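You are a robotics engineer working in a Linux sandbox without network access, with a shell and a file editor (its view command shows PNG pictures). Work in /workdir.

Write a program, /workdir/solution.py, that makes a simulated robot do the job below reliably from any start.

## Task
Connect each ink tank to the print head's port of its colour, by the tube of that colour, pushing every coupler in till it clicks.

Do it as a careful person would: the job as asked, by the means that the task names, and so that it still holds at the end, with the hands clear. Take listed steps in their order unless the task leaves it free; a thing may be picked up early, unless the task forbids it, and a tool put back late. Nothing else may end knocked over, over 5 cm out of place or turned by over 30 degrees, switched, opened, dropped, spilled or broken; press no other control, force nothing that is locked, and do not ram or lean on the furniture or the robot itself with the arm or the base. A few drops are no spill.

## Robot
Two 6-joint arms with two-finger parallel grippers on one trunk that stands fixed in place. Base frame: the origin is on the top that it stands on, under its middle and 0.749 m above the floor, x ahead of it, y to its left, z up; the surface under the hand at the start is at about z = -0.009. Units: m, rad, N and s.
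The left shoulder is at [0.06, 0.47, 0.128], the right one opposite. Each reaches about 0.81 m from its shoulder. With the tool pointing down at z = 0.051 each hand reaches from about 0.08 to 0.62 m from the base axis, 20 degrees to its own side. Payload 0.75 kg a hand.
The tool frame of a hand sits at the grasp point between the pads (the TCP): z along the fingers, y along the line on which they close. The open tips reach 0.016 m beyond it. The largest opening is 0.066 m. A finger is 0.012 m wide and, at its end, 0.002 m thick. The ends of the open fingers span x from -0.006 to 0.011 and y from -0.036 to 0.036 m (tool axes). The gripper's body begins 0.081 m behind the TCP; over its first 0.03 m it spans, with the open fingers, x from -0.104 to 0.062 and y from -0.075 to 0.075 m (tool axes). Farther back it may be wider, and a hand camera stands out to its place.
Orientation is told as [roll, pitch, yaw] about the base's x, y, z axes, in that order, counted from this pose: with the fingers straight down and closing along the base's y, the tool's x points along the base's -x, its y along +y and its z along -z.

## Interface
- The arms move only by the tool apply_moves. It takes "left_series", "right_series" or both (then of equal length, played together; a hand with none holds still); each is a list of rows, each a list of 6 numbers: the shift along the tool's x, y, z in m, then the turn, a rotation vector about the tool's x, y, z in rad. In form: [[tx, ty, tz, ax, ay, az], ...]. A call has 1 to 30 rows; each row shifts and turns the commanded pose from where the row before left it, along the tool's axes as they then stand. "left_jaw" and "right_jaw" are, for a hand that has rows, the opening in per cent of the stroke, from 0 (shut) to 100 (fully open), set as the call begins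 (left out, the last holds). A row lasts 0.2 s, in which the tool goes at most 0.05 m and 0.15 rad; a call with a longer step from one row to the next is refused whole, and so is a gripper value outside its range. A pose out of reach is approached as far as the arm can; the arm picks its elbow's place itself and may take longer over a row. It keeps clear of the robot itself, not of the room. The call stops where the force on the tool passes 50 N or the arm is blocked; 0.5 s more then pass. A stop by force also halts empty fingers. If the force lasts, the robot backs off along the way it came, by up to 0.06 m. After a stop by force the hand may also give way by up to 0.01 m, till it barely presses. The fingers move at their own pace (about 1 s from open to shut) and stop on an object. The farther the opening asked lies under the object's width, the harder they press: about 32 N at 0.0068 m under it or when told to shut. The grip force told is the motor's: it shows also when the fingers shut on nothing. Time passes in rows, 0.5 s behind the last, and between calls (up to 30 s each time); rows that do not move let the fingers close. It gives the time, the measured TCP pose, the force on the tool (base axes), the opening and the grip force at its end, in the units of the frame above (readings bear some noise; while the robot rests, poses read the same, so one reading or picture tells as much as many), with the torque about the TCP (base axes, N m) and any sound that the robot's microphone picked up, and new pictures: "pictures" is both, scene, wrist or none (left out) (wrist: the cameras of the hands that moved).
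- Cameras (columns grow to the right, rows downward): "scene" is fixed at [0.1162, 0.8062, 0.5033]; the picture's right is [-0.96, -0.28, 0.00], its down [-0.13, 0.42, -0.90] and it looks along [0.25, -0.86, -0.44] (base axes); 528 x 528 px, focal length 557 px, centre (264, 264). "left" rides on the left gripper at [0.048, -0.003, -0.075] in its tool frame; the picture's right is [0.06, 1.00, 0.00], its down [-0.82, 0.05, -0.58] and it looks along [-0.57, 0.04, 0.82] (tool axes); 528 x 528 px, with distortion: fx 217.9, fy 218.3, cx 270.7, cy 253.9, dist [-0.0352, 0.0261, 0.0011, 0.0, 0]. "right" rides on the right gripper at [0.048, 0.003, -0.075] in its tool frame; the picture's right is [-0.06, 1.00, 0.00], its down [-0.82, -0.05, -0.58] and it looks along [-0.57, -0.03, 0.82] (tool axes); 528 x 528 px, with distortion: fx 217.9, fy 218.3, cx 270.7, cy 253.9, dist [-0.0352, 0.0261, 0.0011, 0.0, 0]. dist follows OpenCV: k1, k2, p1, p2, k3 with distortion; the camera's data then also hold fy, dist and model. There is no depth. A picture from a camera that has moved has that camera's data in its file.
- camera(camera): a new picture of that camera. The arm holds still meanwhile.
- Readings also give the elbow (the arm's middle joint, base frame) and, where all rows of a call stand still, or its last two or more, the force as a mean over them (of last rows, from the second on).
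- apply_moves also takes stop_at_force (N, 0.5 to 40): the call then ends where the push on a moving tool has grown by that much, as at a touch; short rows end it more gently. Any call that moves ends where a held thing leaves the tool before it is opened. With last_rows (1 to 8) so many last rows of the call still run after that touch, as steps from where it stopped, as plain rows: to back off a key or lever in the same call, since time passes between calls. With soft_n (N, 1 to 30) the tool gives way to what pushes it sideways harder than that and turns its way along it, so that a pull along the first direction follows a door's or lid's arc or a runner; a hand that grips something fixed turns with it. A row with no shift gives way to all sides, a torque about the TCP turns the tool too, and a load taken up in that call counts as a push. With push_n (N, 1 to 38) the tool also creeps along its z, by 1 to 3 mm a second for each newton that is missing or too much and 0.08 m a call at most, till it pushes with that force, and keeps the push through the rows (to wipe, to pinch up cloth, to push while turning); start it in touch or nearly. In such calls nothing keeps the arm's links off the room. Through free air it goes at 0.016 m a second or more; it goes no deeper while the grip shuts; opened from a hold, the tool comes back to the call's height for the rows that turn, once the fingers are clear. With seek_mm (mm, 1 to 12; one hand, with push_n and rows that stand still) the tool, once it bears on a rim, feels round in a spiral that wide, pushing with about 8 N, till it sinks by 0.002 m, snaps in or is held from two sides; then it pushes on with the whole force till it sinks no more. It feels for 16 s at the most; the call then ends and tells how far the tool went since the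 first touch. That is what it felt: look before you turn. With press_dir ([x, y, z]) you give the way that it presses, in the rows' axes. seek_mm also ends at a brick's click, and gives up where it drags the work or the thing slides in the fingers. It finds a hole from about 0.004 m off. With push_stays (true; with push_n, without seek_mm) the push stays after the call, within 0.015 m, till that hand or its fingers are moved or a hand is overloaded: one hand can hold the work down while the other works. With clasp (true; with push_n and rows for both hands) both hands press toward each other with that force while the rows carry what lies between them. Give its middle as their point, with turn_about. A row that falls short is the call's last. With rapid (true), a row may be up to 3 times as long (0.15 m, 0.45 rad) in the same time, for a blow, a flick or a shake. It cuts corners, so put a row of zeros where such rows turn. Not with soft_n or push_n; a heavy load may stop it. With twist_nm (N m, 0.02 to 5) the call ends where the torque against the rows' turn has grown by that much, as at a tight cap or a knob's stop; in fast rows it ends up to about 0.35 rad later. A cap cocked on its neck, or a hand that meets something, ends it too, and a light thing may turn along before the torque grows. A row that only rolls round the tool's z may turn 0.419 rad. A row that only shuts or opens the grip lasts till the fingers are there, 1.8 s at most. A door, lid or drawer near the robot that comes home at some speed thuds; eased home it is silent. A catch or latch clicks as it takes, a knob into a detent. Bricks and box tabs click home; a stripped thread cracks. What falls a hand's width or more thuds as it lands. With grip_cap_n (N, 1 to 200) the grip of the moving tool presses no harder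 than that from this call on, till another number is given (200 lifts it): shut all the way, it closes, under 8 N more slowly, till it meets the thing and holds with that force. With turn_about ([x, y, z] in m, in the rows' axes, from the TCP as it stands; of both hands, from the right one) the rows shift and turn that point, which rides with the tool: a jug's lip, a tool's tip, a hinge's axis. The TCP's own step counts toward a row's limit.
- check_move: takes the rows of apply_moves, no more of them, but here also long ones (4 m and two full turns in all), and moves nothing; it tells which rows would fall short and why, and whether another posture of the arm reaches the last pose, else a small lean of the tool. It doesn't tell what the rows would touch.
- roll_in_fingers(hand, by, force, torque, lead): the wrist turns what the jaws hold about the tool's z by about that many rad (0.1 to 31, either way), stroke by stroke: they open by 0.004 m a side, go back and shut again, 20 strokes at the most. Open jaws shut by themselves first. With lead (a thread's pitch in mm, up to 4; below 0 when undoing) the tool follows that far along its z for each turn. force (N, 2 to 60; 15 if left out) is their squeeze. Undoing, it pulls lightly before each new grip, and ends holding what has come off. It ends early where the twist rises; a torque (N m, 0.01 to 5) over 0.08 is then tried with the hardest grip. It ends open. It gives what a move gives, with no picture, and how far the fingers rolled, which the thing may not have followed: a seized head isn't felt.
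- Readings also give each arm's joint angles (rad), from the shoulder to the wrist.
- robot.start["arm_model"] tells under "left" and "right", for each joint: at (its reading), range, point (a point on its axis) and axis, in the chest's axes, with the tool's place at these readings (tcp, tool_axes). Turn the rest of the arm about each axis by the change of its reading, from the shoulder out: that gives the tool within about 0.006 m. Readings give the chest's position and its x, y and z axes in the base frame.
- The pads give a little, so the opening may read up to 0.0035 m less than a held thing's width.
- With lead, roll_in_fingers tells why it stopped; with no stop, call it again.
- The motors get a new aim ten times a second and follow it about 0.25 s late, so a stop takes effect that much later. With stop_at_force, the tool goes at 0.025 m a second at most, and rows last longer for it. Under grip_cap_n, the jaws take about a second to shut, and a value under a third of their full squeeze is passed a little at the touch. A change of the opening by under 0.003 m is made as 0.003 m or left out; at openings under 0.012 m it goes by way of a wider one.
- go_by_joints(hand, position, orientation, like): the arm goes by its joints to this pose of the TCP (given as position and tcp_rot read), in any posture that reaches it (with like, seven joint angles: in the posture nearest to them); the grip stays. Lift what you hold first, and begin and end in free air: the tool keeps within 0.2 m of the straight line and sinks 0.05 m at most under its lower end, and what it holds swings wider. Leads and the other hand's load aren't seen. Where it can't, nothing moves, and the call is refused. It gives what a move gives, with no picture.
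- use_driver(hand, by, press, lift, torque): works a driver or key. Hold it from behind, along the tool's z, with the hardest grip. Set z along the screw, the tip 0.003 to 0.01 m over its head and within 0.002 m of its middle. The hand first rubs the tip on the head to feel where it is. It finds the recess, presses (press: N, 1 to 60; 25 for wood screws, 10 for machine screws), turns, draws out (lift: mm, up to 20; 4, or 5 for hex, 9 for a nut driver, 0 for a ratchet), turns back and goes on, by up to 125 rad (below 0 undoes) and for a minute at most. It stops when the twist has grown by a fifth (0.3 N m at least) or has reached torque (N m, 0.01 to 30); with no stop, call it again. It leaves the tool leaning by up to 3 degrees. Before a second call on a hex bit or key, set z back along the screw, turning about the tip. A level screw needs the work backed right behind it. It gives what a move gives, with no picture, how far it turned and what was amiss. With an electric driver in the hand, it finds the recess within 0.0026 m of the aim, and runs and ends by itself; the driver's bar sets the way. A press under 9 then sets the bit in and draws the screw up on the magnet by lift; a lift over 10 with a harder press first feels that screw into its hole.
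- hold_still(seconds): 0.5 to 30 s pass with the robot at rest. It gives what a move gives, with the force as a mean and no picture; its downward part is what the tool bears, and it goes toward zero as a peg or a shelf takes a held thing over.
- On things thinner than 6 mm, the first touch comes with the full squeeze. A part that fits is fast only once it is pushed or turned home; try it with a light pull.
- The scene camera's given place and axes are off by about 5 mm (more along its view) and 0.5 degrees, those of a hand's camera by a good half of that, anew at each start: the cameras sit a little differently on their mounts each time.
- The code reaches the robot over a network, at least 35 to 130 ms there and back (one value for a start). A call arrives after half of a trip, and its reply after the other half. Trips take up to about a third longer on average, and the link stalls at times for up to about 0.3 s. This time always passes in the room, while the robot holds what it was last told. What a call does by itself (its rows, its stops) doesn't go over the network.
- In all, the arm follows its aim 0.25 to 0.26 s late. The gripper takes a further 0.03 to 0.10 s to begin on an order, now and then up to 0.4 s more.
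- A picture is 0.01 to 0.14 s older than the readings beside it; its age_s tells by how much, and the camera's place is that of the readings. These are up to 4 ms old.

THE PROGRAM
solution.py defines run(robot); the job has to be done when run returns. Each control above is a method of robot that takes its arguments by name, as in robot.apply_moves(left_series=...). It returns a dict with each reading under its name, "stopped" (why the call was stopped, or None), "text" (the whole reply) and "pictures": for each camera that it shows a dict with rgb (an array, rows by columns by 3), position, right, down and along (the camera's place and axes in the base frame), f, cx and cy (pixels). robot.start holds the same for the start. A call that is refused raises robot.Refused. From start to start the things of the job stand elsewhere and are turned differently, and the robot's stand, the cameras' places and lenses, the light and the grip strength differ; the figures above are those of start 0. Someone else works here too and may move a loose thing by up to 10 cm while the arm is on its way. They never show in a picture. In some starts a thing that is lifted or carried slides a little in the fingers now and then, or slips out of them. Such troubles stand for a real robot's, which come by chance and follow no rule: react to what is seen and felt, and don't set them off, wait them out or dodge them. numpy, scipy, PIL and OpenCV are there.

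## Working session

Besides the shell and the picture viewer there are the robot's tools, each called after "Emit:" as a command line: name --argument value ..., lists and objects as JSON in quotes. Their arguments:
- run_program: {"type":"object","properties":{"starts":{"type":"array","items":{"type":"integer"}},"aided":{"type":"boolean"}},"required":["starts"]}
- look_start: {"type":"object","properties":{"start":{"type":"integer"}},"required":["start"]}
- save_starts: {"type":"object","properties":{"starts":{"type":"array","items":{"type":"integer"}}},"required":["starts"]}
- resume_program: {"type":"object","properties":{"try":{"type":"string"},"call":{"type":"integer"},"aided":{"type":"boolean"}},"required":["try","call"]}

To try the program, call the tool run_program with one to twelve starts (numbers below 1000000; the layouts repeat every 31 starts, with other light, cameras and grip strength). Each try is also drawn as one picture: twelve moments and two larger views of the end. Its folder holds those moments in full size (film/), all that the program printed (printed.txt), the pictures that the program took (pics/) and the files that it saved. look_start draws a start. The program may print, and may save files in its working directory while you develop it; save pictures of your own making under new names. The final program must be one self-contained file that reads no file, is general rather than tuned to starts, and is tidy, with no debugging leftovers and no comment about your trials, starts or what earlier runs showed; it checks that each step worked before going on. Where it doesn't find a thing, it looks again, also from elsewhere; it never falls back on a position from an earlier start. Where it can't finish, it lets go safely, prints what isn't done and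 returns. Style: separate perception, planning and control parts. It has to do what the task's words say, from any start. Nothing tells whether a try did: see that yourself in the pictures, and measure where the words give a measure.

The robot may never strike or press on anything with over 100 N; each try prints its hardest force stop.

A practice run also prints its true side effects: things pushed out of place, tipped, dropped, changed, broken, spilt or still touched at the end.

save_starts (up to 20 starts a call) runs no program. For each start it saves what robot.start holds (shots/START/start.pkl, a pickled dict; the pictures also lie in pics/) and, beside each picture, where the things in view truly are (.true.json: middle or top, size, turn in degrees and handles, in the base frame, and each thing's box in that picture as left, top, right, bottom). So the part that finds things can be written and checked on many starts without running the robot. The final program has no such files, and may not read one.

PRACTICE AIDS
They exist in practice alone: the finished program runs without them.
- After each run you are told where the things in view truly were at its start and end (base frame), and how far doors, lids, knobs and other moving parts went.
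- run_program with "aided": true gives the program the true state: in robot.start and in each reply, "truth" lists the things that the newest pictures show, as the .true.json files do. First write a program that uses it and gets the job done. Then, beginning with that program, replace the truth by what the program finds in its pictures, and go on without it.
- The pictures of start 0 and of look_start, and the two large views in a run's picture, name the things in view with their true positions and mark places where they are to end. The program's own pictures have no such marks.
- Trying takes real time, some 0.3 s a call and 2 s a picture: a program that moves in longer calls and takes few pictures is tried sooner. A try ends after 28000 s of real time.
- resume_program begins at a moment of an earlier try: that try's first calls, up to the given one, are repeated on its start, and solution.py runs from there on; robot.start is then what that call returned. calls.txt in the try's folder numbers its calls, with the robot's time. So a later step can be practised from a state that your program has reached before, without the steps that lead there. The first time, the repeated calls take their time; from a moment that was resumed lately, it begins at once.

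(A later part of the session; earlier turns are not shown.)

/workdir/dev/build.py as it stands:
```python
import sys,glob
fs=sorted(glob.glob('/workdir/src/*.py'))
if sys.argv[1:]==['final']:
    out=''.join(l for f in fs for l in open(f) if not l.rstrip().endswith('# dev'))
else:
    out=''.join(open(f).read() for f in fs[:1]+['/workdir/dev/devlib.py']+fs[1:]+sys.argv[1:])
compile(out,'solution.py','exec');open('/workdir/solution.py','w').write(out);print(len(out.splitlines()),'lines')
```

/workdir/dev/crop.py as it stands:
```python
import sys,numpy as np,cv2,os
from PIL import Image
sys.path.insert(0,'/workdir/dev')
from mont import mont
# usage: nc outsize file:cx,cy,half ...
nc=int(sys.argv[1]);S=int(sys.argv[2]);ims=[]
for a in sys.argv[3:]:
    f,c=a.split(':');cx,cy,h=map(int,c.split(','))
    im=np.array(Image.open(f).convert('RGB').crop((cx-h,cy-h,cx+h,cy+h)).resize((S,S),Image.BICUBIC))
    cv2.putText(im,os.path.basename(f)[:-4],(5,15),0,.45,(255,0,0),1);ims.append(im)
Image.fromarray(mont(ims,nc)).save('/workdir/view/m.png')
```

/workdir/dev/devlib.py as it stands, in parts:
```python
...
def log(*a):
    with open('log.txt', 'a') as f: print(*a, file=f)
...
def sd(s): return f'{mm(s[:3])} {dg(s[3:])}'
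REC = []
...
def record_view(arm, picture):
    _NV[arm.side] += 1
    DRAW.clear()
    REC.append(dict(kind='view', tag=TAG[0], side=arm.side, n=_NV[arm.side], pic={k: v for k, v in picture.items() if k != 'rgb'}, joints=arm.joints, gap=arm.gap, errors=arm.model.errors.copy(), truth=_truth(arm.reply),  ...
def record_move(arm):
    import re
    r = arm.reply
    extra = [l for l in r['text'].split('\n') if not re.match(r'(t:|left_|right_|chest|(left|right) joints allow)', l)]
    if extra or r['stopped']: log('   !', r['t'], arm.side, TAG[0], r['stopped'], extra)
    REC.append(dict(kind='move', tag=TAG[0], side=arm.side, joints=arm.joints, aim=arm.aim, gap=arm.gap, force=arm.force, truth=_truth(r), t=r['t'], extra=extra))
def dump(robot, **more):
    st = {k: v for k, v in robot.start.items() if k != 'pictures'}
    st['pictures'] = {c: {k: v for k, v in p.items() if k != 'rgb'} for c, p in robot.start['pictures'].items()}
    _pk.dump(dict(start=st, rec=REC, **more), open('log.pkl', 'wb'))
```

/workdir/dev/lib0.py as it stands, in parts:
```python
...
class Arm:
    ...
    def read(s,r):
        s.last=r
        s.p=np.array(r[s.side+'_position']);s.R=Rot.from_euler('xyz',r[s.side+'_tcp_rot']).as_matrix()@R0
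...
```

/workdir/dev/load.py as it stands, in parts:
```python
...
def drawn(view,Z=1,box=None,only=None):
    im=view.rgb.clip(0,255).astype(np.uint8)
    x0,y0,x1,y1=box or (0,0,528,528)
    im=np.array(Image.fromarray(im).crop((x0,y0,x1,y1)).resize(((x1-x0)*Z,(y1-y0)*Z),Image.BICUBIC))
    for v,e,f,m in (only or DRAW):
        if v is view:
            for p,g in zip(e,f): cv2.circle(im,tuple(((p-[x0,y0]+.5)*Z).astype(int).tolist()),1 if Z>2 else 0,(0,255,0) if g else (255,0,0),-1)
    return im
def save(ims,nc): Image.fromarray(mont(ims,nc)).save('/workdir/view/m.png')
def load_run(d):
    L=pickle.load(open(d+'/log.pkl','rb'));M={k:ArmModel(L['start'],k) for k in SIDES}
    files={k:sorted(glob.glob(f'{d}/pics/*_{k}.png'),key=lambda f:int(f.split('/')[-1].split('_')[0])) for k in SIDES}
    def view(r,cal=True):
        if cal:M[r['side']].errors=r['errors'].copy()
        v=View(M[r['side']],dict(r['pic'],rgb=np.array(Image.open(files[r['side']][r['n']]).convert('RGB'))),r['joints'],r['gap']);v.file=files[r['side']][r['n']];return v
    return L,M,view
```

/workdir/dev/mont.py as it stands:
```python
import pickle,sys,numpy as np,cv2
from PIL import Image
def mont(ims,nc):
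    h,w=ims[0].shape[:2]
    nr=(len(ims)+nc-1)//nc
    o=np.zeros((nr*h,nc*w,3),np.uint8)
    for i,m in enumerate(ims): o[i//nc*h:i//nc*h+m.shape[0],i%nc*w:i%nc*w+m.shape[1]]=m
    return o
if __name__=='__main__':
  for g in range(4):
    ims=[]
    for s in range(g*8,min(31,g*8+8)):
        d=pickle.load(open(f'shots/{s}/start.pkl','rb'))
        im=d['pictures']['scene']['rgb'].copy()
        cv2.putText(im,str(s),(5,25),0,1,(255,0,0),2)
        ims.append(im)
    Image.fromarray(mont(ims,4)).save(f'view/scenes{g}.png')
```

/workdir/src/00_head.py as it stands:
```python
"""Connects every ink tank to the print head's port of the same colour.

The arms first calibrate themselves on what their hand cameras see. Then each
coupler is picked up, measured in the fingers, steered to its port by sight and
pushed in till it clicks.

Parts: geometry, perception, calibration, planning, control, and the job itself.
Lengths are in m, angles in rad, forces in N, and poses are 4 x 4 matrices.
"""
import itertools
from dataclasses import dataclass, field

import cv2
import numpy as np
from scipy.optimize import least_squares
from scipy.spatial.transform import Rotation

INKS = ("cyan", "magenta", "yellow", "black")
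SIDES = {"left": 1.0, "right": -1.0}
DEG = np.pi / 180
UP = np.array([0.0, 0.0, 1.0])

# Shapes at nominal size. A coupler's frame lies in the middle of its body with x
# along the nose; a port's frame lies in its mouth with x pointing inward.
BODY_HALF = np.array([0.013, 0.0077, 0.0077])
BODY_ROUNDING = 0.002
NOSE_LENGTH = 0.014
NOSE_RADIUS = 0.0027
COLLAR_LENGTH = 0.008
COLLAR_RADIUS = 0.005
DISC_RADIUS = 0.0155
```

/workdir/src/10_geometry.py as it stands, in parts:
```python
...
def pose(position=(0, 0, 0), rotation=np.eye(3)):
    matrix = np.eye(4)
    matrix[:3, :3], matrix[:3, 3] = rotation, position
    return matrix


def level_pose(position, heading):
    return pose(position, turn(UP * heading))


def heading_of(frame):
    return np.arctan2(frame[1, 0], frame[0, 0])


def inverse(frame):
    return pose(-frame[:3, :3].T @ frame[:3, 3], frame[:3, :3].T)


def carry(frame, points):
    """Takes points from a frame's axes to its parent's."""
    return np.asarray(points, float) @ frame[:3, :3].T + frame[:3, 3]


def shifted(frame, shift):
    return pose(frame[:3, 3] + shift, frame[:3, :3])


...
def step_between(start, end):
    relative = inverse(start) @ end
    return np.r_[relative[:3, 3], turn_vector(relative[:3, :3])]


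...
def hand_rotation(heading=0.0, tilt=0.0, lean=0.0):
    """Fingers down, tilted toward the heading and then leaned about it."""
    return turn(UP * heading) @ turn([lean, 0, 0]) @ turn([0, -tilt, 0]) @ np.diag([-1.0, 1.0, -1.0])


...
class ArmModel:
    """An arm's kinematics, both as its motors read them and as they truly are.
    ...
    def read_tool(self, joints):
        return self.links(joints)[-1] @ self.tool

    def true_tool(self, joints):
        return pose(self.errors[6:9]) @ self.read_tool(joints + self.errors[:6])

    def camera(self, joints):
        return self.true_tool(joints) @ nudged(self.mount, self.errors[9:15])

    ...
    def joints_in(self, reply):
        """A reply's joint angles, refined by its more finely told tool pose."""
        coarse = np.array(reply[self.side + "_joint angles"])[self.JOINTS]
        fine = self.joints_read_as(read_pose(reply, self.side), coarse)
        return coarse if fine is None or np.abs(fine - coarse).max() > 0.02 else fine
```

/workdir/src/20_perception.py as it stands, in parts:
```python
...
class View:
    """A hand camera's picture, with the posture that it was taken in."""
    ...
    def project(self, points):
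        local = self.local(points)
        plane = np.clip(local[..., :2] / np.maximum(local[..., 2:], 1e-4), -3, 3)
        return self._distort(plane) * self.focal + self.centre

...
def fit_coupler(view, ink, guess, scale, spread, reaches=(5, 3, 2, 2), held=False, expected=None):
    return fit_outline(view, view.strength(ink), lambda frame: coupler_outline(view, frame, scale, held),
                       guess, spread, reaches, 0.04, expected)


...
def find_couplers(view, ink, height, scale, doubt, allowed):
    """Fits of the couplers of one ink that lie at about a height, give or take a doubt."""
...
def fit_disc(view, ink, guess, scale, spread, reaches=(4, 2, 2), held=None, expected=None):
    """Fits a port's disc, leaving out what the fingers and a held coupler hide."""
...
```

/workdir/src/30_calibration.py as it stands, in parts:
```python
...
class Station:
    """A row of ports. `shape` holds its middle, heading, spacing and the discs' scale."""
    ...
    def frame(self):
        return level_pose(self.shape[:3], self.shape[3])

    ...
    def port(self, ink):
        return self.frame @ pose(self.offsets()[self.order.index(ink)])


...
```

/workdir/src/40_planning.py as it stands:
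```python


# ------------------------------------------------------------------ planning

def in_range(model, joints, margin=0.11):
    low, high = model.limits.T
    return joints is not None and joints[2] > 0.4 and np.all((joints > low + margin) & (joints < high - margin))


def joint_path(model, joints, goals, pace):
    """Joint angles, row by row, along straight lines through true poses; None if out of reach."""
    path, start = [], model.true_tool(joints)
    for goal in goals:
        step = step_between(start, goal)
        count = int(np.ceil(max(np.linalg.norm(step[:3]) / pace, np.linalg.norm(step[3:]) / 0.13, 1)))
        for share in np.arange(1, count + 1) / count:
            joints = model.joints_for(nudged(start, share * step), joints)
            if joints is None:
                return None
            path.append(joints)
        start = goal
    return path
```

```bash
cd /workdir && sed -i 's/^for hl,hw,ro,cr in .*/for hl,hw,ro,cr in [(14,8,2,5),(14,8,2.5,5),(14,8,3,5),(14,8,1.5,5),(13.7,7.8,1.5,5),(13.7,7.7,2,5),(13.6,7.6,1.5,5)]:/' dev/t5.py && python dev/t5.py | sed 's/np.float64//g'
cat > src/50_control.py <<'EOF'


# ------------------------------------------------------------------- control

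FULL_GAP = 0.066
FRICTION_BAND = np.array([0.002, 0.014, 0.008, 0.003, 0.002, 0.001])


class Arm:
    """Moves one arm along true poses and keeps its latest readings.

    The joints are soft and stick, so the aim that the motors are given has to
    run ahead of where they are, by `lead`, which is at most the friction band.
    """

    def __init__(self, robot, side):
        self.robot, self.side = robot, side
        self.model = ArmModel(robot.start, side)
        self.band = FRICTION_BAND.copy()
        self.lead = np.zeros(6)
        self._take(robot.start)

    def _take(self, reply):
        self.reply = reply
        self.joints = self.model.joints_in(reply)
        self.gap = reply[self.side + "_finger_gap"]
        self.force = np.array(reply[self.side + "_wrist_force"])

    @property
    def tool(self):
        return self.model.true_tool(self.joints)

    def look(self):
        picture = self.robot.camera(camera=self.side)["pictures"][self.side]
        record_view(self, picture)  # dev
        return View(self.model, picture, self.joints, self.gap)

    def play(self, aims, gap=None, **options):
        """Gives the motors one aim for each row; tells whether all were played."""
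        if gap is not None:
            options[self.side + "_jaw"] = float(np.clip(100 * gap / FULL_GAP, 0, 100))
        for first in range(0, len(aims), 30):
            part = aims[first:first + 30]
            frames = self.model.read_tool(np.vstack([self.joints + self.lead, part]))
            rows = [step_between(a, b).tolist() for a, b in zip(frames, frames[1:])]
            self._take(self.robot.apply_moves(**{self.side + "_series": rows}, **options))
            self.lead = part[-1] - self.joints
            record_move(self)  # dev
            if self.reply["stopped"] or "out of reach" in self.reply["text"]:
                self.lead = np.zeros(6)
                return False
        return True

    def follow(self, path, gap=None, **options):
        """Follows joint angles through free air, leading each joint by its friction."""
        aims, reached, lead = [], self.joints, self.lead
        for joints in path:
            moves = np.abs(joints - reached) > 0.001
            lead = np.where(moves, self.band * np.sign(joints - reached), lead)
            reached = np.where(moves, joints, reached)
            aims.append(reached + lead)
        done = self.play(np.array(aims + aims[-1:]), gap, **options)
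        if done:
            self.lead = lead
        return done

    def travel(self, *goals, pace=0.03, gap=None, **options):
        """Goes through true poses in straight lines."""
        path = joint_path(self.model, self.joints, goals, pace)
        return path is not None and self.follow(path, gap, **options)

    def set_gap(self, gap):
        lead = self.lead
        self.play(np.array([self.joints + lead]), gap)
        self.lead = np.clip(self.lead, -self.band, self.band)
EOF
sed -i 's/aim=arm.aim/aim=arm.joints+arm.lead/' dev/devlib.py; sed -i 's|np.linalg.norm(step\[3:\]) / 0.13|np.linalg.norm(step[3:]) / 0.09|' src/40_planning.py
sed -i 's/^DISC_RADIUS = .*/DISC_RADIUS = 0.0168/; s/^BODY_HALF = .*/BODY_HALF = np.array([0.0137, 0.0077, 0.0077])/' src/00_head.py
python - <<'EOF'
import pickle,numpy as np
c=pickle.load(open('/workdir/dev/cal007.pkl','rb'))[0]
r=lambda a:np.round(a,6).tolist()
open('/workdir/dev/m6.py','w').write(f'''
def run(robot):
  try:
    A,B=Arm(robot,'left'),Arm(robot,'right');A.model.errors=np.array({r(c['err']['left'])});B.model.errors=np.array({r(c['err']['right'])})
    st=Station({c['st'][0][0]},np.array({r(c['st'][0][1])}));table={c['gen'][0]};sc=.987;marks={[(k,r(p)) for k,p in c['marks'] if p[1]>.1]}
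'''+'''    ink='black';p=np.array(dict(marks)[ink]);port=st.port(ink)
    def tr():return [(t['centre'],t['tilt']) for t in A.reply.get('truth',[]) if t['name']==ink+' coupler' and t['centre'][1]>.05]
    B.travel(pose([.33,-.02,.09],hand_rotation(60*DEG,50*DEG)))
    G=pose([-.002,0,-.006],hand_rotation(0,20*DEG))@pose([-.004,0,-.016])
    c=level_pose(p,48*DEG)
    A.travel(shifted(c@G,UP*.04),gap=.04);v=A.look()
    f=find_couplers(v,ink,p[2],sc,.001,lambda q:np.linalg.norm(q-p,axis=1)<.03)[0];log('hover',sd(step_between(c,f.frame)),f.support,f.error);c=level_pose(f.frame[:3,3],heading_of(f.frame))
    A.travel(c@G,pace=.01);log('down',sd(step_between(c@G,A.tool)),A.force)
    A.set_gap(0);held=inverse(A.tool)@c;log('gap',A.gap)
    A.travel(shifted(A.tool,UP*.06));v=A.look()
    SP=[.005,.002,.005,1*DEG,6*DEG,1*DEG]
    f=fit_coupler(v,ink,v.tool@held,sc,SP,(8,5,3,2),held=True);log('held',sd(step_between(v.tool@held,f.frame)),f.support,f.error);held=inverse(v.tool)@f.frame
    tip=pose([sc*(BODY_HALF[0]+NOSE_LENGTH),0,0])
    def at(d,y=0,z=0):return port@pose([d,y,z])@inverse(held@tip)
    def where():return sd(step_between(port,A.tool@held@tip))
    A.travel(shifted(at(-.06),UP*.02),at(-.04))
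    for d in (-.025,-.015,-.008,-.003):
        A.travel(at(d),pace=.005);v=A.look();log('at',d,where(),A.force,tr())
        f=fit_coupler(v,ink,v.tool@held,sc,SP,held=True);log('   held',sd(step_between(v.tool@held,f.frame)),'%.2f %.2f'%(f.support,f.error));held=inverse(v.tool)@f.frame
        f=fit_disc(v,ink,port,sc,[.003]*3+[1e-4,1e-3,1e-3],held=held);log('   disc',sd(step_between(port,f.frame)),f.seen,'%.2f %.2f'%(f.support,f.error))
    B.look()
    for y,z in ((0,0),(.001,0),(.002,0),(.003,0),(-.001,0),(-.002,0),(0,.001),(0,.002),(0,.003),(0,-.001),(0,-.002),(0,-.003)):
        A.travel(at(-.012,y,z),pace=.005)
        A.travel(at(-.006,y,z),pace=.003);A.travel(at(-.002,y,z),pace=.003);w=where();f0=A.force
        A.travel(at(.004,y,z),pace=.002);log('try',y,z,w,'->',where(),A.force-f0);A.look()
        A.travel(at(-.008,y,z),pace=.003)
  finally: dump(robot)
''')
EOF
python dev/build.py dev/m6.py
```

```text
14
14 8 2 5 0.217 0.992 range% 3.76 sd 1.36 [(2.4), (2.6), (4.9), (3.6)]
14 8 2.5 5 0.203 0.989 range% 2.67 sd 1.18 [(1.3), (1.9), (3.6), (3.1)]
14 8 3 5 0.227 0.997 range% 1.45 sd 1.27 [(-0.2), (1.0), (2.4), (2.4)]
14 8 1.5 5 0.237 0.989 range% 4.89 sd 1.57 [(3.8), (3.3), (6.1), (4.0)]
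13.7 7.8 1.5 5 0.236 0.993 range% 2.48 sd 1.54 [(1.4), (0.9), (3.6), (1.6)]
13.7 7.7 2 5 0.225 0.992 range% 0.52 sd 1.34 [(-0.7), (-0.8), (1.6), (0.1)]
13.6 7.6 1.5 5 0.230 0.997 range% 0.68 sd 1.55 [(-0.4), (-1.2), (1.9), (0.3)]
785 lines
```

Emit:
run_program --starts '[0]' --aided true

```text
start 0: the program ran to its end; ended at 103 s after 89 calls; force stops 0; side effects: ink black tube a is still touched; picture: runs/008_start0/film.png
truly, at the start (base frame, m): magenta ink tube middle [0.116, 0.096, -0.006]; magenta coupler middle [0.226, 0.328, -0.001], turned -125.0 degrees; magenta coupler middle [0.103, -0.14, -0.001], turned 148.0 degrees; black ink tube middle [0.247, 0.001, -0.006]; black coupler middle [0.271, 0.253, -0.001], turned -66.0 degrees; black coupler middle [0.223, -0.259, -0.001], turned 65.0 degrees; cyan ink tube middle [0.26, 0.114, -0.004]; cyan coupler middle [0.374, 0.341, -0.001], turned 8.0 degrees; cyan coupler middle [0.294, -0.111, -0.001], turned -38.0 degrees; yellow ink tube middle [0.407, 0.057, -0.006]; yellow coupler middle [0.365, 0.295, -0.001], turned 36.0 degrees; yellow coupler middle [0.336, -0.188, -0.001], turned 81.0 degrees
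truly, at the end (base frame, m): magenta ink tube middle [0.116, 0.096, -0.006]; magenta coupler middle [0.226, 0.328, -0.001], turned -125.0 degrees; black ink tube middle [0.279, -0.006, 0.002]; black coupler middle [0.428, 0.169, 0.035], turned 39.0 degrees; black coupler middle [0.228, -0.259, -0.001], turned 140.0 degrees; cyan ink tube middle [0.306, 0.109, -0.006]; cyan coupler middle [0.372, 0.365, -0.001], turned 34.0 degrees; cyan coupler middle [0.272, -0.15, -0.001], turned -148.0 degrees; yellow ink tube middle [0.407, 0.057, -0.006]; yellow coupler middle [0.365, 0.295, -0.001], turned 80.0 degrees; yellow coupler middle [0.336, -0.188, -0.001], turned 81.0 degrees
```

```bash
cd /workdir && cat runs/008_start0/log.txt; ls runs/008_start0/pics/*.png | xargs -n1 basename | tr '\n' ' '; cd runs/008_start0/pics; F=($(ls *_left.png)); python /workdir/dev/crop.py 4 380 ${F[2]}:270,250,70 ${F[3]}:270,250,70 ${F[4]}:270,250,70 ${F[5]}:270,250,70 ${F[6]}:270,250,70 ${F[7]}:270,250,70 ${F[10]}:270,250,70 $(ls *_right.png | tail -1):230,220,90
```

```text
hover [-0.4  0.  -0.4] [-0.4 -1.   2.6] 1.0 0.2887347695673739
down [-0.1 -0.5 -0.3] [0.1 0.1 0.3] [-0.1 -2.   2.7]
gap 0.0146
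held [ 0.1 -0.4  0.2] [-0.  -0.8 -0.7] 0.6271186440677966 0.20674433532007588
at -0.025 [-24.8  -1.3  -0.8] [ 0.1 -0.  -0.2] [-6.   6.3 -1.4] [([0.411, 0.168, 0.04], 89)]
   held [ 1.1  0.1 -0.9] [-0.4 -0.8  0.2] 0.61 0.32
   disc [-2.   1.   0.7] [0. 0. 0.] 23 1.00 0.06
at -0.015 [-15.6  -0.5   0.1] [-0.3  0.1  0.2] [-6.5  5.1 -0.2] [([0.42, 0.168, 0.042], 88)]
   held [-0.7 -0.1  0.2] [-0.4  1.5 -0. ] 0.59 0.18
   disc [-0.6  0.9  0.1] [ 0. -0.  0.] 17 1.00 0.06
at -0.008 [-6.8  1.7 -0.4] [ 0.2 -0.   0.1] [-5.3  5.8  0.6] [([0.429, 0.169, 0.042], 90)]
   held [ 0.2  0.1 -0.2] [0.1 0.2 0.1] 0.61 0.25
   disc [-0.7  1.   0.1] [ 0. -0.  0.] 16 1.00 0.12
at -0.003 [-4.1 -1.5 -0.1] [-0.1  0.2 -0.3] [-6.2  4.3  0.1] [([0.432, 0.166, 0.042], 90)]
   held [ 0.7 -0.1 -0.6] [-0.  -0.4 -0.5] 0.64 0.36
   disc [-0.4  0.8 -0.1] [ 0. -0.  0.] 15 1.00 0.07
try 0 0 [-0.2 -1.2  5.3] [-0.3 -0.7  0.4] -> [ 1.8 -0.8 -1.4] [ 0.2  0.3 -0.1] [-2.7  1.  -0.2]
try 0.001 0 [-1.6  1.9 -0.8] [-0.2  0.2  0.1] -> [ 2.8  0.5 -1.3] [0.3 0.2 0.2] [-1.9 -0.2 -1.4]
try 0.002 0 [-1.8  3.1 -0.6] [ 0.1 -0.2 -0.1] -> [ 2.9  0.6 -2. ] [-0.2  0.3  0.3] [-0.3 -0.5 -2.4]
try 0.003 0 [-1.7  3.5  0.6] [-0.2  0.  -0.1] -> [ 1.5  2.2 -0.4] [-0.3  0.1 -0.2] [-2.5  0.3  0.1]
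try -0.001 0 [-2.5 -1.1 -0. ] [ 0.  -0.   0.1] -> [ 0.8 -3.1  0.2] [-0.1  0.2  0. ] [-7.9  3.4  2.9]
try -0.002 0 [-1.3 -1.9  0.1] [-0.2  0.1 -0. ] -> [ 0.9 -2.8 -0.2] [-0.1  0.2 -0. ] [-5.4  3.2  1.9]
try 0 0.001 [-2.2 -0.4 -0.2] [-0.3  0.1 -0. ] -> [ 1.  -0.7  0.3] [ 0.1  0.5 -0. ] [-3.3  1.   1.4]
try 0 0.002 [-2.3  1.4  1.8] [ 0.1 -0.2 -0.1] -> [ 0.9 -2.3  1.9] [-0.4  0.5  0. ] [-5.2  1.7  1.4]
try 0 0.003 [-1.9  1.1  3.7] [ 0.  -0.1  0.1] -> [ 0.8 -1.3  2. ] [-0.2  0.6 -0. ] [-8.   2.9  1.7]
try 0 -0.001 [-2.6 -0.  -0.7] [ 0.2 -0.2 -0.2] -> [ 1.5 -1.4 -2.1] [-0.3  0.2  0.4] [-3.4  2.3 -0.1]
try 0 -0.002 [-2.9  1.2 -2.4] [-0.1  0.1  0.3] -> [ 4.5  0.4 -3.1] [-0.1  0.2  0.1] [-4.5  2.8  0.4]
try 0 -0.003 [-2.6  0.  -2.3] [-0.2  0.1 -0.1] -> [ 3.9  0.7 -3. ] [ 0.1  0.1 -0.1] [-3.   0.   0.2]
000_left.png 000_right.png 000_scene.png 004_left.png 008_left.png 012_left.png 014_left.png 016_left.png 019_left.png 020_right.png 026_left.png 033_left.png 040_left.png 047_left.png 055_left.png 062_left.png 069_left.png 076_left.png 084_left.png 091_left.png 098_left.png 105_left.png 
```

View /workdir/view/m.png

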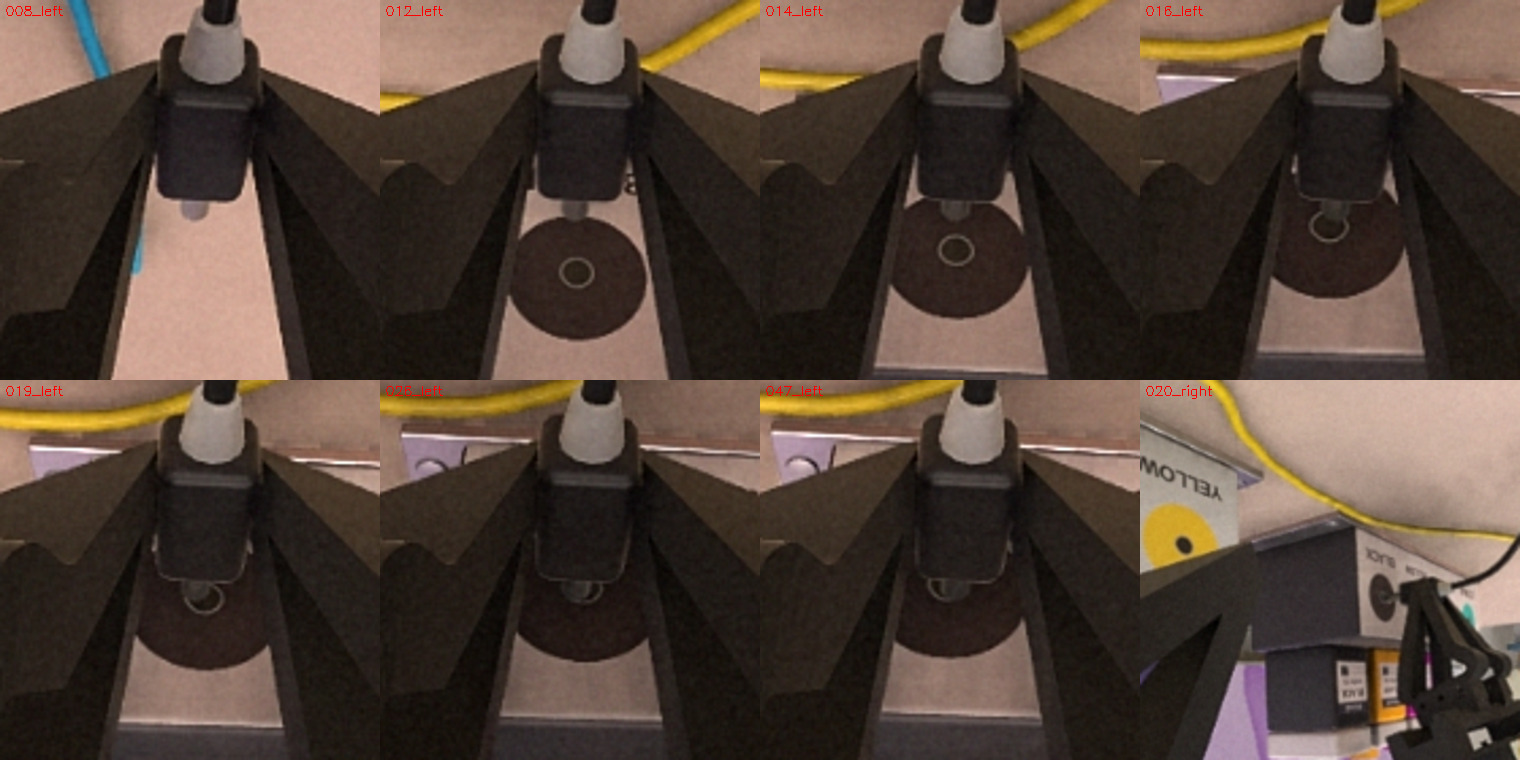

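```bash
cd /workdir && python - <<'EOF'
s=open('dev/m6.py').read()
s=s[:s.index("    for d in (-.025")]
s+='''    for y,z,n in ((0,0,15),(.002,0,25),(0,.002,35),(-.002,-.002,35),(0,-.003,35)):
        A.travel(at(-.03,y,z),pace=.01);v=A.look()
        A.travel(at(-.01,y,z),pace=.005);A.travel(at(-.002,y,z),pace=.003);w=where();f0=A.force;t0=A.reply['t']
        A.play(np.array([A.joints+A.lead]*2),seek_mm=4,push_n=n,press_dir=held[:3,0].tolist())
        log('try',y,z,n,w,'->',where(),f0,A.force,tr(),'dt',A.reply['t']-t0);A.look();B.look()
        A.play(np.array([A.joints+A.lead]*2));log('   still',where(),A.force,tr())
        A.lead*=0
        for k in range(3):
            A.travel(shifted(A.tool,-.008*port[:3,0]),pace=.003);log('   pull',where(),A.force,tr())
  finally: dump(robot)
'''
open('dev/m7.py','w').write(s)
EOF
python dev/build.py dev/m7.py
```

```text
784 lines
```

Emit:
run_program --starts '[0]' --aided true

```text
start 0: the program ran to its end; ended at 100 s after 63 calls; force stops 0; side effects: ink black tube a is still touched; picture: runs/009_start0/film.png
truly, at the start (base frame, m): magenta ink tube middle [0.116, 0.096, -0.006]; magenta coupler middle [0.226, 0.328, -0.001], turned -125.0 degrees; magenta coupler middle [0.103, -0.14, -0.001], turned 148.0 degrees; black ink tube middle [0.247, 0.001, -0.006]; black coupler middle [0.271, 0.253, -0.001], turned -66.0 degrees; black coupler middle [0.223, -0.259, -0.001], turned 65.0 degrees; cyan ink tube middle [0.26, 0.114, -0.004]; cyan coupler middle [0.374, 0.341, -0.001], turned 8.0 degrees; cyan coupler middle [0.294, -0.111, -0.001], turned -38.0 degrees; yellow ink tube middle [0.407, 0.057, -0.006]; yellow coupler middle [0.365, 0.295, -0.001], turned 36.0 degrees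; yellow coupler middle [0.336, -0.188, -0.001], turned 81.0 degrees
truly, at the end (base frame, m): magenta ink tube middle [0.116, 0.096, -0.006]; magenta coupler middle [0.226, 0.328, -0.001], turned -125.0 degrees; black ink tube middle [0.269, 0.0, 0.001]; black coupler middle [0.42, 0.17, 0.034], turned 30.0 degrees; black coupler middle [0.228, -0.252, -0.001], turned 153.0 degrees; cyan ink tube middle [0.311, 0.109, -0.006]; cyan coupler middle [0.373, 0.365, -0.001], turned 31.0 degrees; cyan coupler middle [0.271, -0.149, -0.001], turned -127.0 degrees; yellow ink tube middle [0.407, 0.057, -0.006]; yellow coupler middle [0.365, 0.294, -0.001], turned 53.0 degrees; yellow coupler middle [0.336, -0.188, -0.001], turned 81.0 degrees
```

```bash
cd /workdir && cat runs/009_start0/log.txt
```

```text
hover [-0.3  0.  -0.4] [-0.4 -1.   2.6] 1.0 0.2884400317437536
down [-0.4 -0.3 -0.4] [ 0.1 -0.  -0. ] [ 0.  -0.6  3.2]
gap 0.0147
held [-0.  -0.2  0.3] [-0.  -0.7 -0.3] 0.6101694915254238 0.17746516740714402
   ! 26.4 left  stopped in row 2 (left hand): it sank and bears again, or is held from two sides; the commanded pose is now the measured one ['the left tool went since the first touch: [0.006, -0.0002, 0.0003]', 'heard: snap', 'stopped in row 2 (left hand): it sank and bears again, or is held from two sides; the commanded pose is now the measured one']
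try 0 0 15 [-1.4  0.2  0.3] [0.  0.1 0.2] -> [12.5  0.8 -0.9] [ 0.4  1.7 -0.1] [-5.5  3.4  0.7] [-2.3  3.4  1.4] [([0.449, 0.167, 0.041], 88)] dt 7.599999999999998
   still [12.4  0.9 -0.8] [ 0.4  1.7 -0.1] [-1.9  2.7 -0.9] [([0.449, 0.167, 0.041], 88)]
   pull [12.2  1.  -0.9] [ 0.4  0.9 -0.5] [ 21.2 -12.4  -2.8] [([0.449, 0.167, 0.041], 89)]
   ! 30.2 left  None ['heard: pop']
   pull [-2.3  1.3 -3. ] [ 0.6  1.8 -0.1] [ 5.9 -4.9 -1.9] [([0.434, 0.168, 0.039], 88)]
   pull [-11.1   2.1  -5. ] [0.9 2.3 0. ] [ 5.8 -6.2 -1.1] [([0.426, 0.17, 0.037], 87)]
   ! 40.2 left  stopped in row 2 (left hand): it sank and bears again, or is held from two sides; the commanded pose is now the measured one ['the left tool went since the first touch: [0.0069, -0.0006, -0.0004]', 'heard: snap', 'stopped in row 2 (left hand): it sank and bears again, or is held from two sides; the commanded pose is now the measured one']
try 0.002 0 25 [-2.4  3.  -0.9] [-0.2 -0.1  0.1] -> [13.6  0.6 -1.7] [ 0.3  1.8 -0.3] [-6.6  4.5 -0.2] [-0.7  1.  -0.6] [([0.45, 0.167, 0.04], 90)] dt 4.100000000000001
   still [13.6  0.7 -1.6] [ 0.3  1.8 -0.3] [ 0.3 -0.1 -2.6] [([0.45, 0.167, 0.04], 90)]
   pull [13.4  1.  -1.7] [ 0.3  1.  -0.5] [ 19.5 -12.9  -3. ] [([0.45, 0.167, 0.04], 91)]
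   ! 44.1 left  None ['heard: pop']
   pull [-1.6  0.9 -4.3] [ 0.5  1.8 -0.4] [ 7.1 -5.  -1.6] [([0.435, 0.168, 0.038], 90)]
   pull [-10.6   2.8  -6.4] [ 0.8  2.4 -0.1] [ 6.8 -6.1 -1.4] [([0.426, 0.171, 0.036], 89)]
   ! 54.3 left  stopped in row 2 (left hand): it sank and bears again, or is held from two sides; the commanded pose is now the measured one ['the left tool went since the first touch: [0.0086, -0.0004, 0.0003]', 'heard: snap', 'stopped in row 2 (left hand): it sank and bears again, or is held from two sides; the commanded pose is now the measured one']
try 0 0.002 35 [-2.5  0.4  2.1] [0.1 0.1 0.1] -> [13.8  0.9 -2.7] [ 0.6  3.2 -0.4] [-6.3  5.8  0.9] [-0.8  2.5  0.7] [([0.45, 0.167, 0.04], 90)] dt 4.0
   still [13.8  0.9 -2.7] [ 0.6  3.1 -0.4] [-0.2  1.2 -1.6] [([0.45, 0.167, 0.04], 90)]
   pull [13.7  1.2 -2.7] [ 0.6  2.3 -0.5] [ 19.9 -12.   -3. ] [([0.45, 0.167, 0.04], 91)]
   ! 58.2 left  None ['heard: pop']
   pull [-1.   0.5 -4.4] [ 0.8  3.1 -0.4] [ 6.1 -5.5 -1.7] [([0.435, 0.168, 0.039], 90)]
   pull [-9.6  1.3 -8.4] [ 1.2  3.6 -0.3] [ 6.2 -6.2 -0.6] [([0.426, 0.169, 0.035], 90)]
   ! 73.4 left  stopped in row 2 (left hand): it sank and bears again, or is held from two sides; the commanded pose is now the measured one ['the left tool went since the first touch: [0.0149, 0.0036, 0.0005]', 'heard: snap', 'stopped in row 2 (left hand): it sank and bears again, or is held from two sides; the commanded pose is now the measured one']
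try -0.002 -0.002 35 [-2.3 -2.5 -1.7] [ 0.  -0.2  0.2] -> [13.8  0.4 -3.8] [ 0.6  4.  -0.8] [-6.2  4.9 -0.1] [-0.1  0.   0.5] [([0.449, 0.167, 0.04], 92)] dt 9.200000000000003
   still [13.8  0.4 -3.7] [ 0.6  3.9 -0.7] [ 1.1 -0.4 -1.8] [([0.449, 0.167, 0.04], 92)]
   pull [13.8  0.7 -3.7] [ 0.6  3.2 -0.7] [ 20.5 -11.7  -1.4] [([0.449, 0.167, 0.04], 92)]
   pull [ 9.1  1.3 -3.4] [ 0.3  2.6 -1.1] [ 22.2 -13.3  -2.6] [([0.445, 0.168, 0.04], 92)]
   ! 78.8 left  None ['heard: pop']
   pull [-9.9  1.8 -9. ] [ 0.9  4.3 -0.8] [ 6.3 -5.8 -1.2] [([0.426, 0.17, 0.035], 90)]
   ! 94.6 left  stopped in row 2 (left hand): it sank and bears again, or is held from two sides; the commanded pose is now the measured one ['the left tool went since the first touch: [0.0084, 0.0001, 0.0002]', 'stopped in row 2 (left hand): it sank and bears again, or is held from two sides; the commanded pose is now the measured one']
try 0 -0.003 35 [-3.   0.1 -3.1] [-0.3 -0.1 -0.1] -> [ 9.4  0.7 -6.4] [ 0.2  5.5 -0.1] [-5.8  6.   0.3] [ 1.5 -0.1 -1.8] [([0.444, 0.167, 0.039], 94)] dt 10.899999999999991
   still [ 9.4  0.7 -6.3] [ 0.2  5.5 -0.1] [ 1.7 -0.8 -2.4] [([0.444, 0.167, 0.039], 94)]
   pull [ 9.4  0.9 -6.1] [-0.2  4.6 -0.1] [ 21.5 -13.4  -3.7] [([0.444, 0.167, 0.039], 95)]
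   pull [ -5.7   1.7 -10.6] [ 0.7  5.7 -0.6] [ 6.1 -5.5 -2.5] [([0.43, 0.169, 0.035], 92)]
   pull [-15.2   2.  -11.4] [ 0.7  6.1 -0.4] [ 7.1 -6.2 -1.2] [([0.42, 0.17, 0.034], 91)]
```

```bash
cd /workdir && python - <<'EOF'
s=open('dev/m6.py').read()
s=s[:s.index("    ink='black'")]
s+='''    B.travel(pose([.27,-.07,.14],hand_rotation(90*DEG,62*DEG)))
    for h,g in ((0,.03),(90,.03),(-90,.066)):
        A.travel(pose([.27,.2,.06],hand_rotation(h*DEG,0)),gap=g);B.look();REC[-1]['other']=A.tool
    A.travel(pose([.3,.45,.25],hand_rotation()))
    for p,h,t in (([.25,-.2,.15],130,35),([.27,-.3,.2],140,0),([.3,-.42,.2],-150,10),([.32,-.42,.25],-90,-20),([.33,-.3,.2],0,20),([.42,-.3,.1],90,45)):
        log(B.travel(pose(p,hand_rotation(0,0))),B.travel(pose(p,hand_rotation(h*DEG,t*DEG))));B.look()
    B.travel(pose([.3,-.45,.25],hand_rotation()))
    for p,h,t in (([.42,.5,.12],-90,45),):
        log(A.travel(pose(p,hand_rotation(h*DEG,t*DEG))));A.look()
  finally: dump(robot)
'''
open('dev/m8.py','w').write(s)
EOF
python dev/build.py dev/m8.py
```

```text
768 lines
```

Emit:
run_program --starts '[0]' --aided true

```text
start 0: the program ran to its end; ended at 98 s after 32 calls; force stops 0; side effects: none; picture: runs/010_start0/film.png
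truly, at the start (base frame, m): magenta ink tube middle [0.116, 0.096, -0.006]; magenta coupler middle [0.226, 0.328, -0.001], turned -125.0 degrees; magenta coupler middle [0.103, -0.14, -0.001], turned 148.0 degrees; black ink tube middle [0.247, 0.001, -0.006]; black coupler middle [0.271, 0.253, -0.001], turned -66.0 degrees; black coupler middle [0.223, -0.259, -0.001], turned 65.0 degrees; cyan ink tube middle [0.26, 0.114, -0.004]; cyan coupler middle [0.374, 0.341, -0.001], turned 8.0 degrees; cyan coupler middle [0.294, -0.111, -0.001], turned -38.0 degrees; yellow ink tube middle [0.407, 0.057, -0.006]; yellow coupler middle [0.365, 0.295, -0.001], turned 36.0 degrees; yellow coupler middle [0.336, -0.188, -0.001], turned 81.0 degrees
truly, at the end (base frame, m): magenta ink tube middle [0.116, 0.096, -0.006]; magenta coupler middle [0.226, 0.328, -0.001], turned -125.0 degrees; black ink tube middle [0.247, 0.001, -0.006]; black coupler middle [0.271, 0.253, -0.001], turned -66.0 degrees; black coupler middle [0.223, -0.259, -0.001], turned 65.0 degrees; cyan ink tube middle [0.26, 0.114, -0.004]; cyan coupler middle [0.374, 0.341, -0.001], turned 8.0 degrees; cyan coupler middle [0.294, -0.111, -0.001], turned -38.0 degrees; yellow ink tube middle [0.407, 0.057, -0.006]; yellow coupler middle [0.365, 0.295, -0.001], turned 36.0 degrees; yellow coupler middle [0.336, -0.188, -0.001], turned 81.0 degrees; leaf print fabric bolt middle [0.657, -0.436, 0.018], turned -7.0 degrees
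```

```bash
cd /workdir && cat runs/010_start0/log.txt; cat > dev/t2.py <<'EOF'
exec(open('/workdir/dev/load.py').read())
L,M,view=load_run('runs/010_start0');R=[r for r in L['rec'] if r['kind']=='view'];ims=[]
def rect(v,F,a,b,ra,rb,k=1.7):
    u,w=np.meshgrid(np.arange(ra[0],ra[1],1/k),np.arange(rb[0],rb[1],1/k));P=(u[...,None]*np.array(a)+w[...,None]*np.array(b))/1000
    px=v.project(carry(F,P)).astype(np.float32);im=(255*(cv2.remap(v.rgb,px,None,cv2.INTER_CUBIC).clip(0,255)/255)**.6).astype(np.uint8)
    for x in range(ra[0],ra[1],20):
        for y in range(rb[0],rb[1],20):cv2.circle(im,(int((x-ra[0])*k),int((y-rb[0])*k)),2 if x%100==0 or y%100==0 else 1,(255,0,0) if x and y else (0,255,0),-1)
    return im
if __name__=='__main__':
  for r,a in zip(R[:3],([1,0,0],[0,1,0],[0,1,0])):ims.append(rect(view(r),r['other'],a,[0,0,1],(-160,140),(-260,40)))
  for r in R[3:6]:ims.append(drawn(view(r))[:510,9:519])
  save(ims,3)
EOF
python dev/t2.py; cp dev/t2.py dev/rect.py
```

```text
True True
True True
True True
True True
True True
True True
True
```

View /workdir/view/m.png

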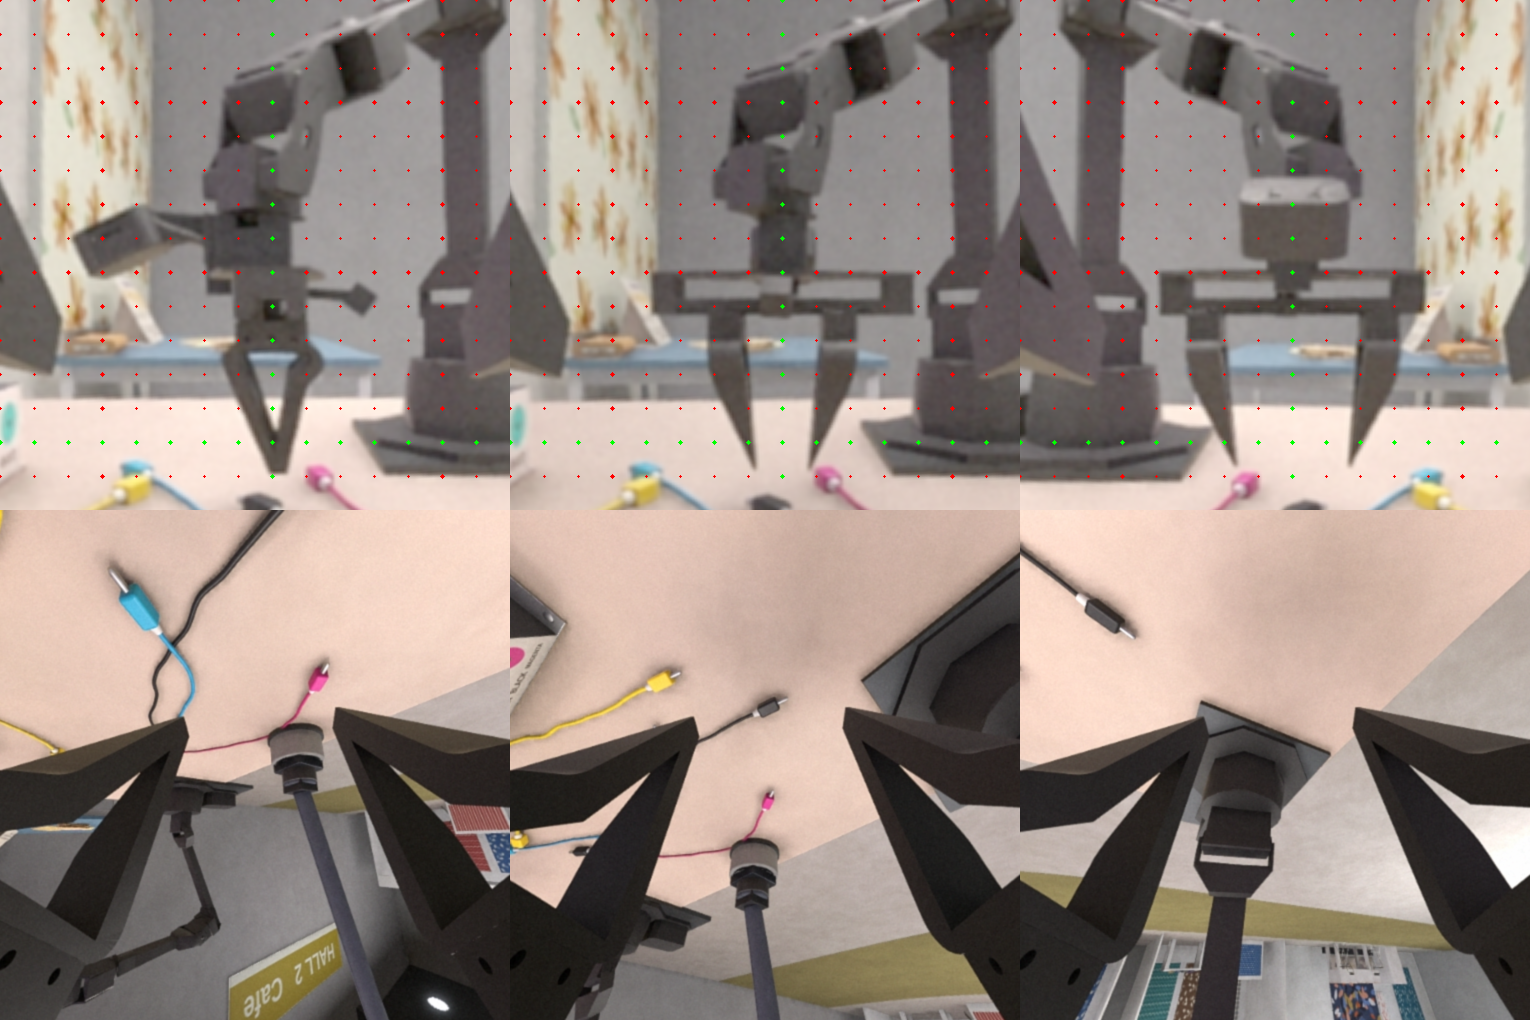

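```bash
cd /workdir && cat > dev/t2.py <<'EOF'
__name__='x'
exec(open('/workdir/dev/rect.py').read())
c=pickle.load(open('dev/cal007.pkl','rb'))[0];table=c['gen'][0];ST=[Station(*x) for x in c['st']]
def wire(im,v,F,lo,hi,Z,box,col):
    lo=np.array(lo)/1000;hi=np.array(hi)/1000
    for ax in range(3):
        for sg in itertools.product((0,1),repeat=2):
            a=lo.copy();o=[k for k in range(3) if k!=ax]
            for k,s in zip(o,sg):a[k]=hi[k] if s else lo[k]
            b=a.copy();b[ax]=hi[ax]
            P=(v.project(carry(F,np.linspace(a,b,8)))-box[:2]+.5)*Z
            cv2.polylines(im,[P.astype(np.int32)],False,col,1)
def show(v,box,Z):
    im=drawn(v,Z,box)
    for st,w,w2,top,sb,dp in zip(ST,(122,102),(107,80),(175,150),(18,15),(90,90)):
        F=level_pose([*st.shape[:2],table],st.shape[3])
        wire(im,v,F,(0,-w,0),(dp,w,80),Z,box,(255,0,0));wire(im,v,F,(sb,-w2,80),(dp-15,w2,top),Z,box,(0,255,0));wire(im,v,F,(0,-w-16,0),(dp,w+16,3),Z,box,(0,0,255))
    wire(im,v,np.eye(4),(-40,-570,-5),(160,-370,15),Z,box,(255,0,0));wire(im,v,np.eye(4),(-40,370,-5),(160,570,15),Z,box,(255,0,0));wire(im,v,np.eye(4),(-50,-50,-5),(50,50,50),Z,box,(255,0,0))
    return im
for i,box in ((7,(134,120,394,380)),(8,(134,100,394,360)),(9,(134,120,394,380)),(4,(134,200,394,460)),(4,(268,30,528,290)),(5,(134,150,394,410))):ims.append(show(view(R[i]),box,2))
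ims[0]=show(view(R[7]),(268,90,528,350),2)
L,M,view=load_run('runs/007_start0');R=[r for r in L['rec'] if r['kind']=='view']
for k in M:M[k].errors=c['err'][k]
for i in (3,12,13):ims.append(show(view(R[i],False),(134,140,394,400),2))
save(ims,3)
EOF
python dev/t2.py
```

```text
(no output)
```

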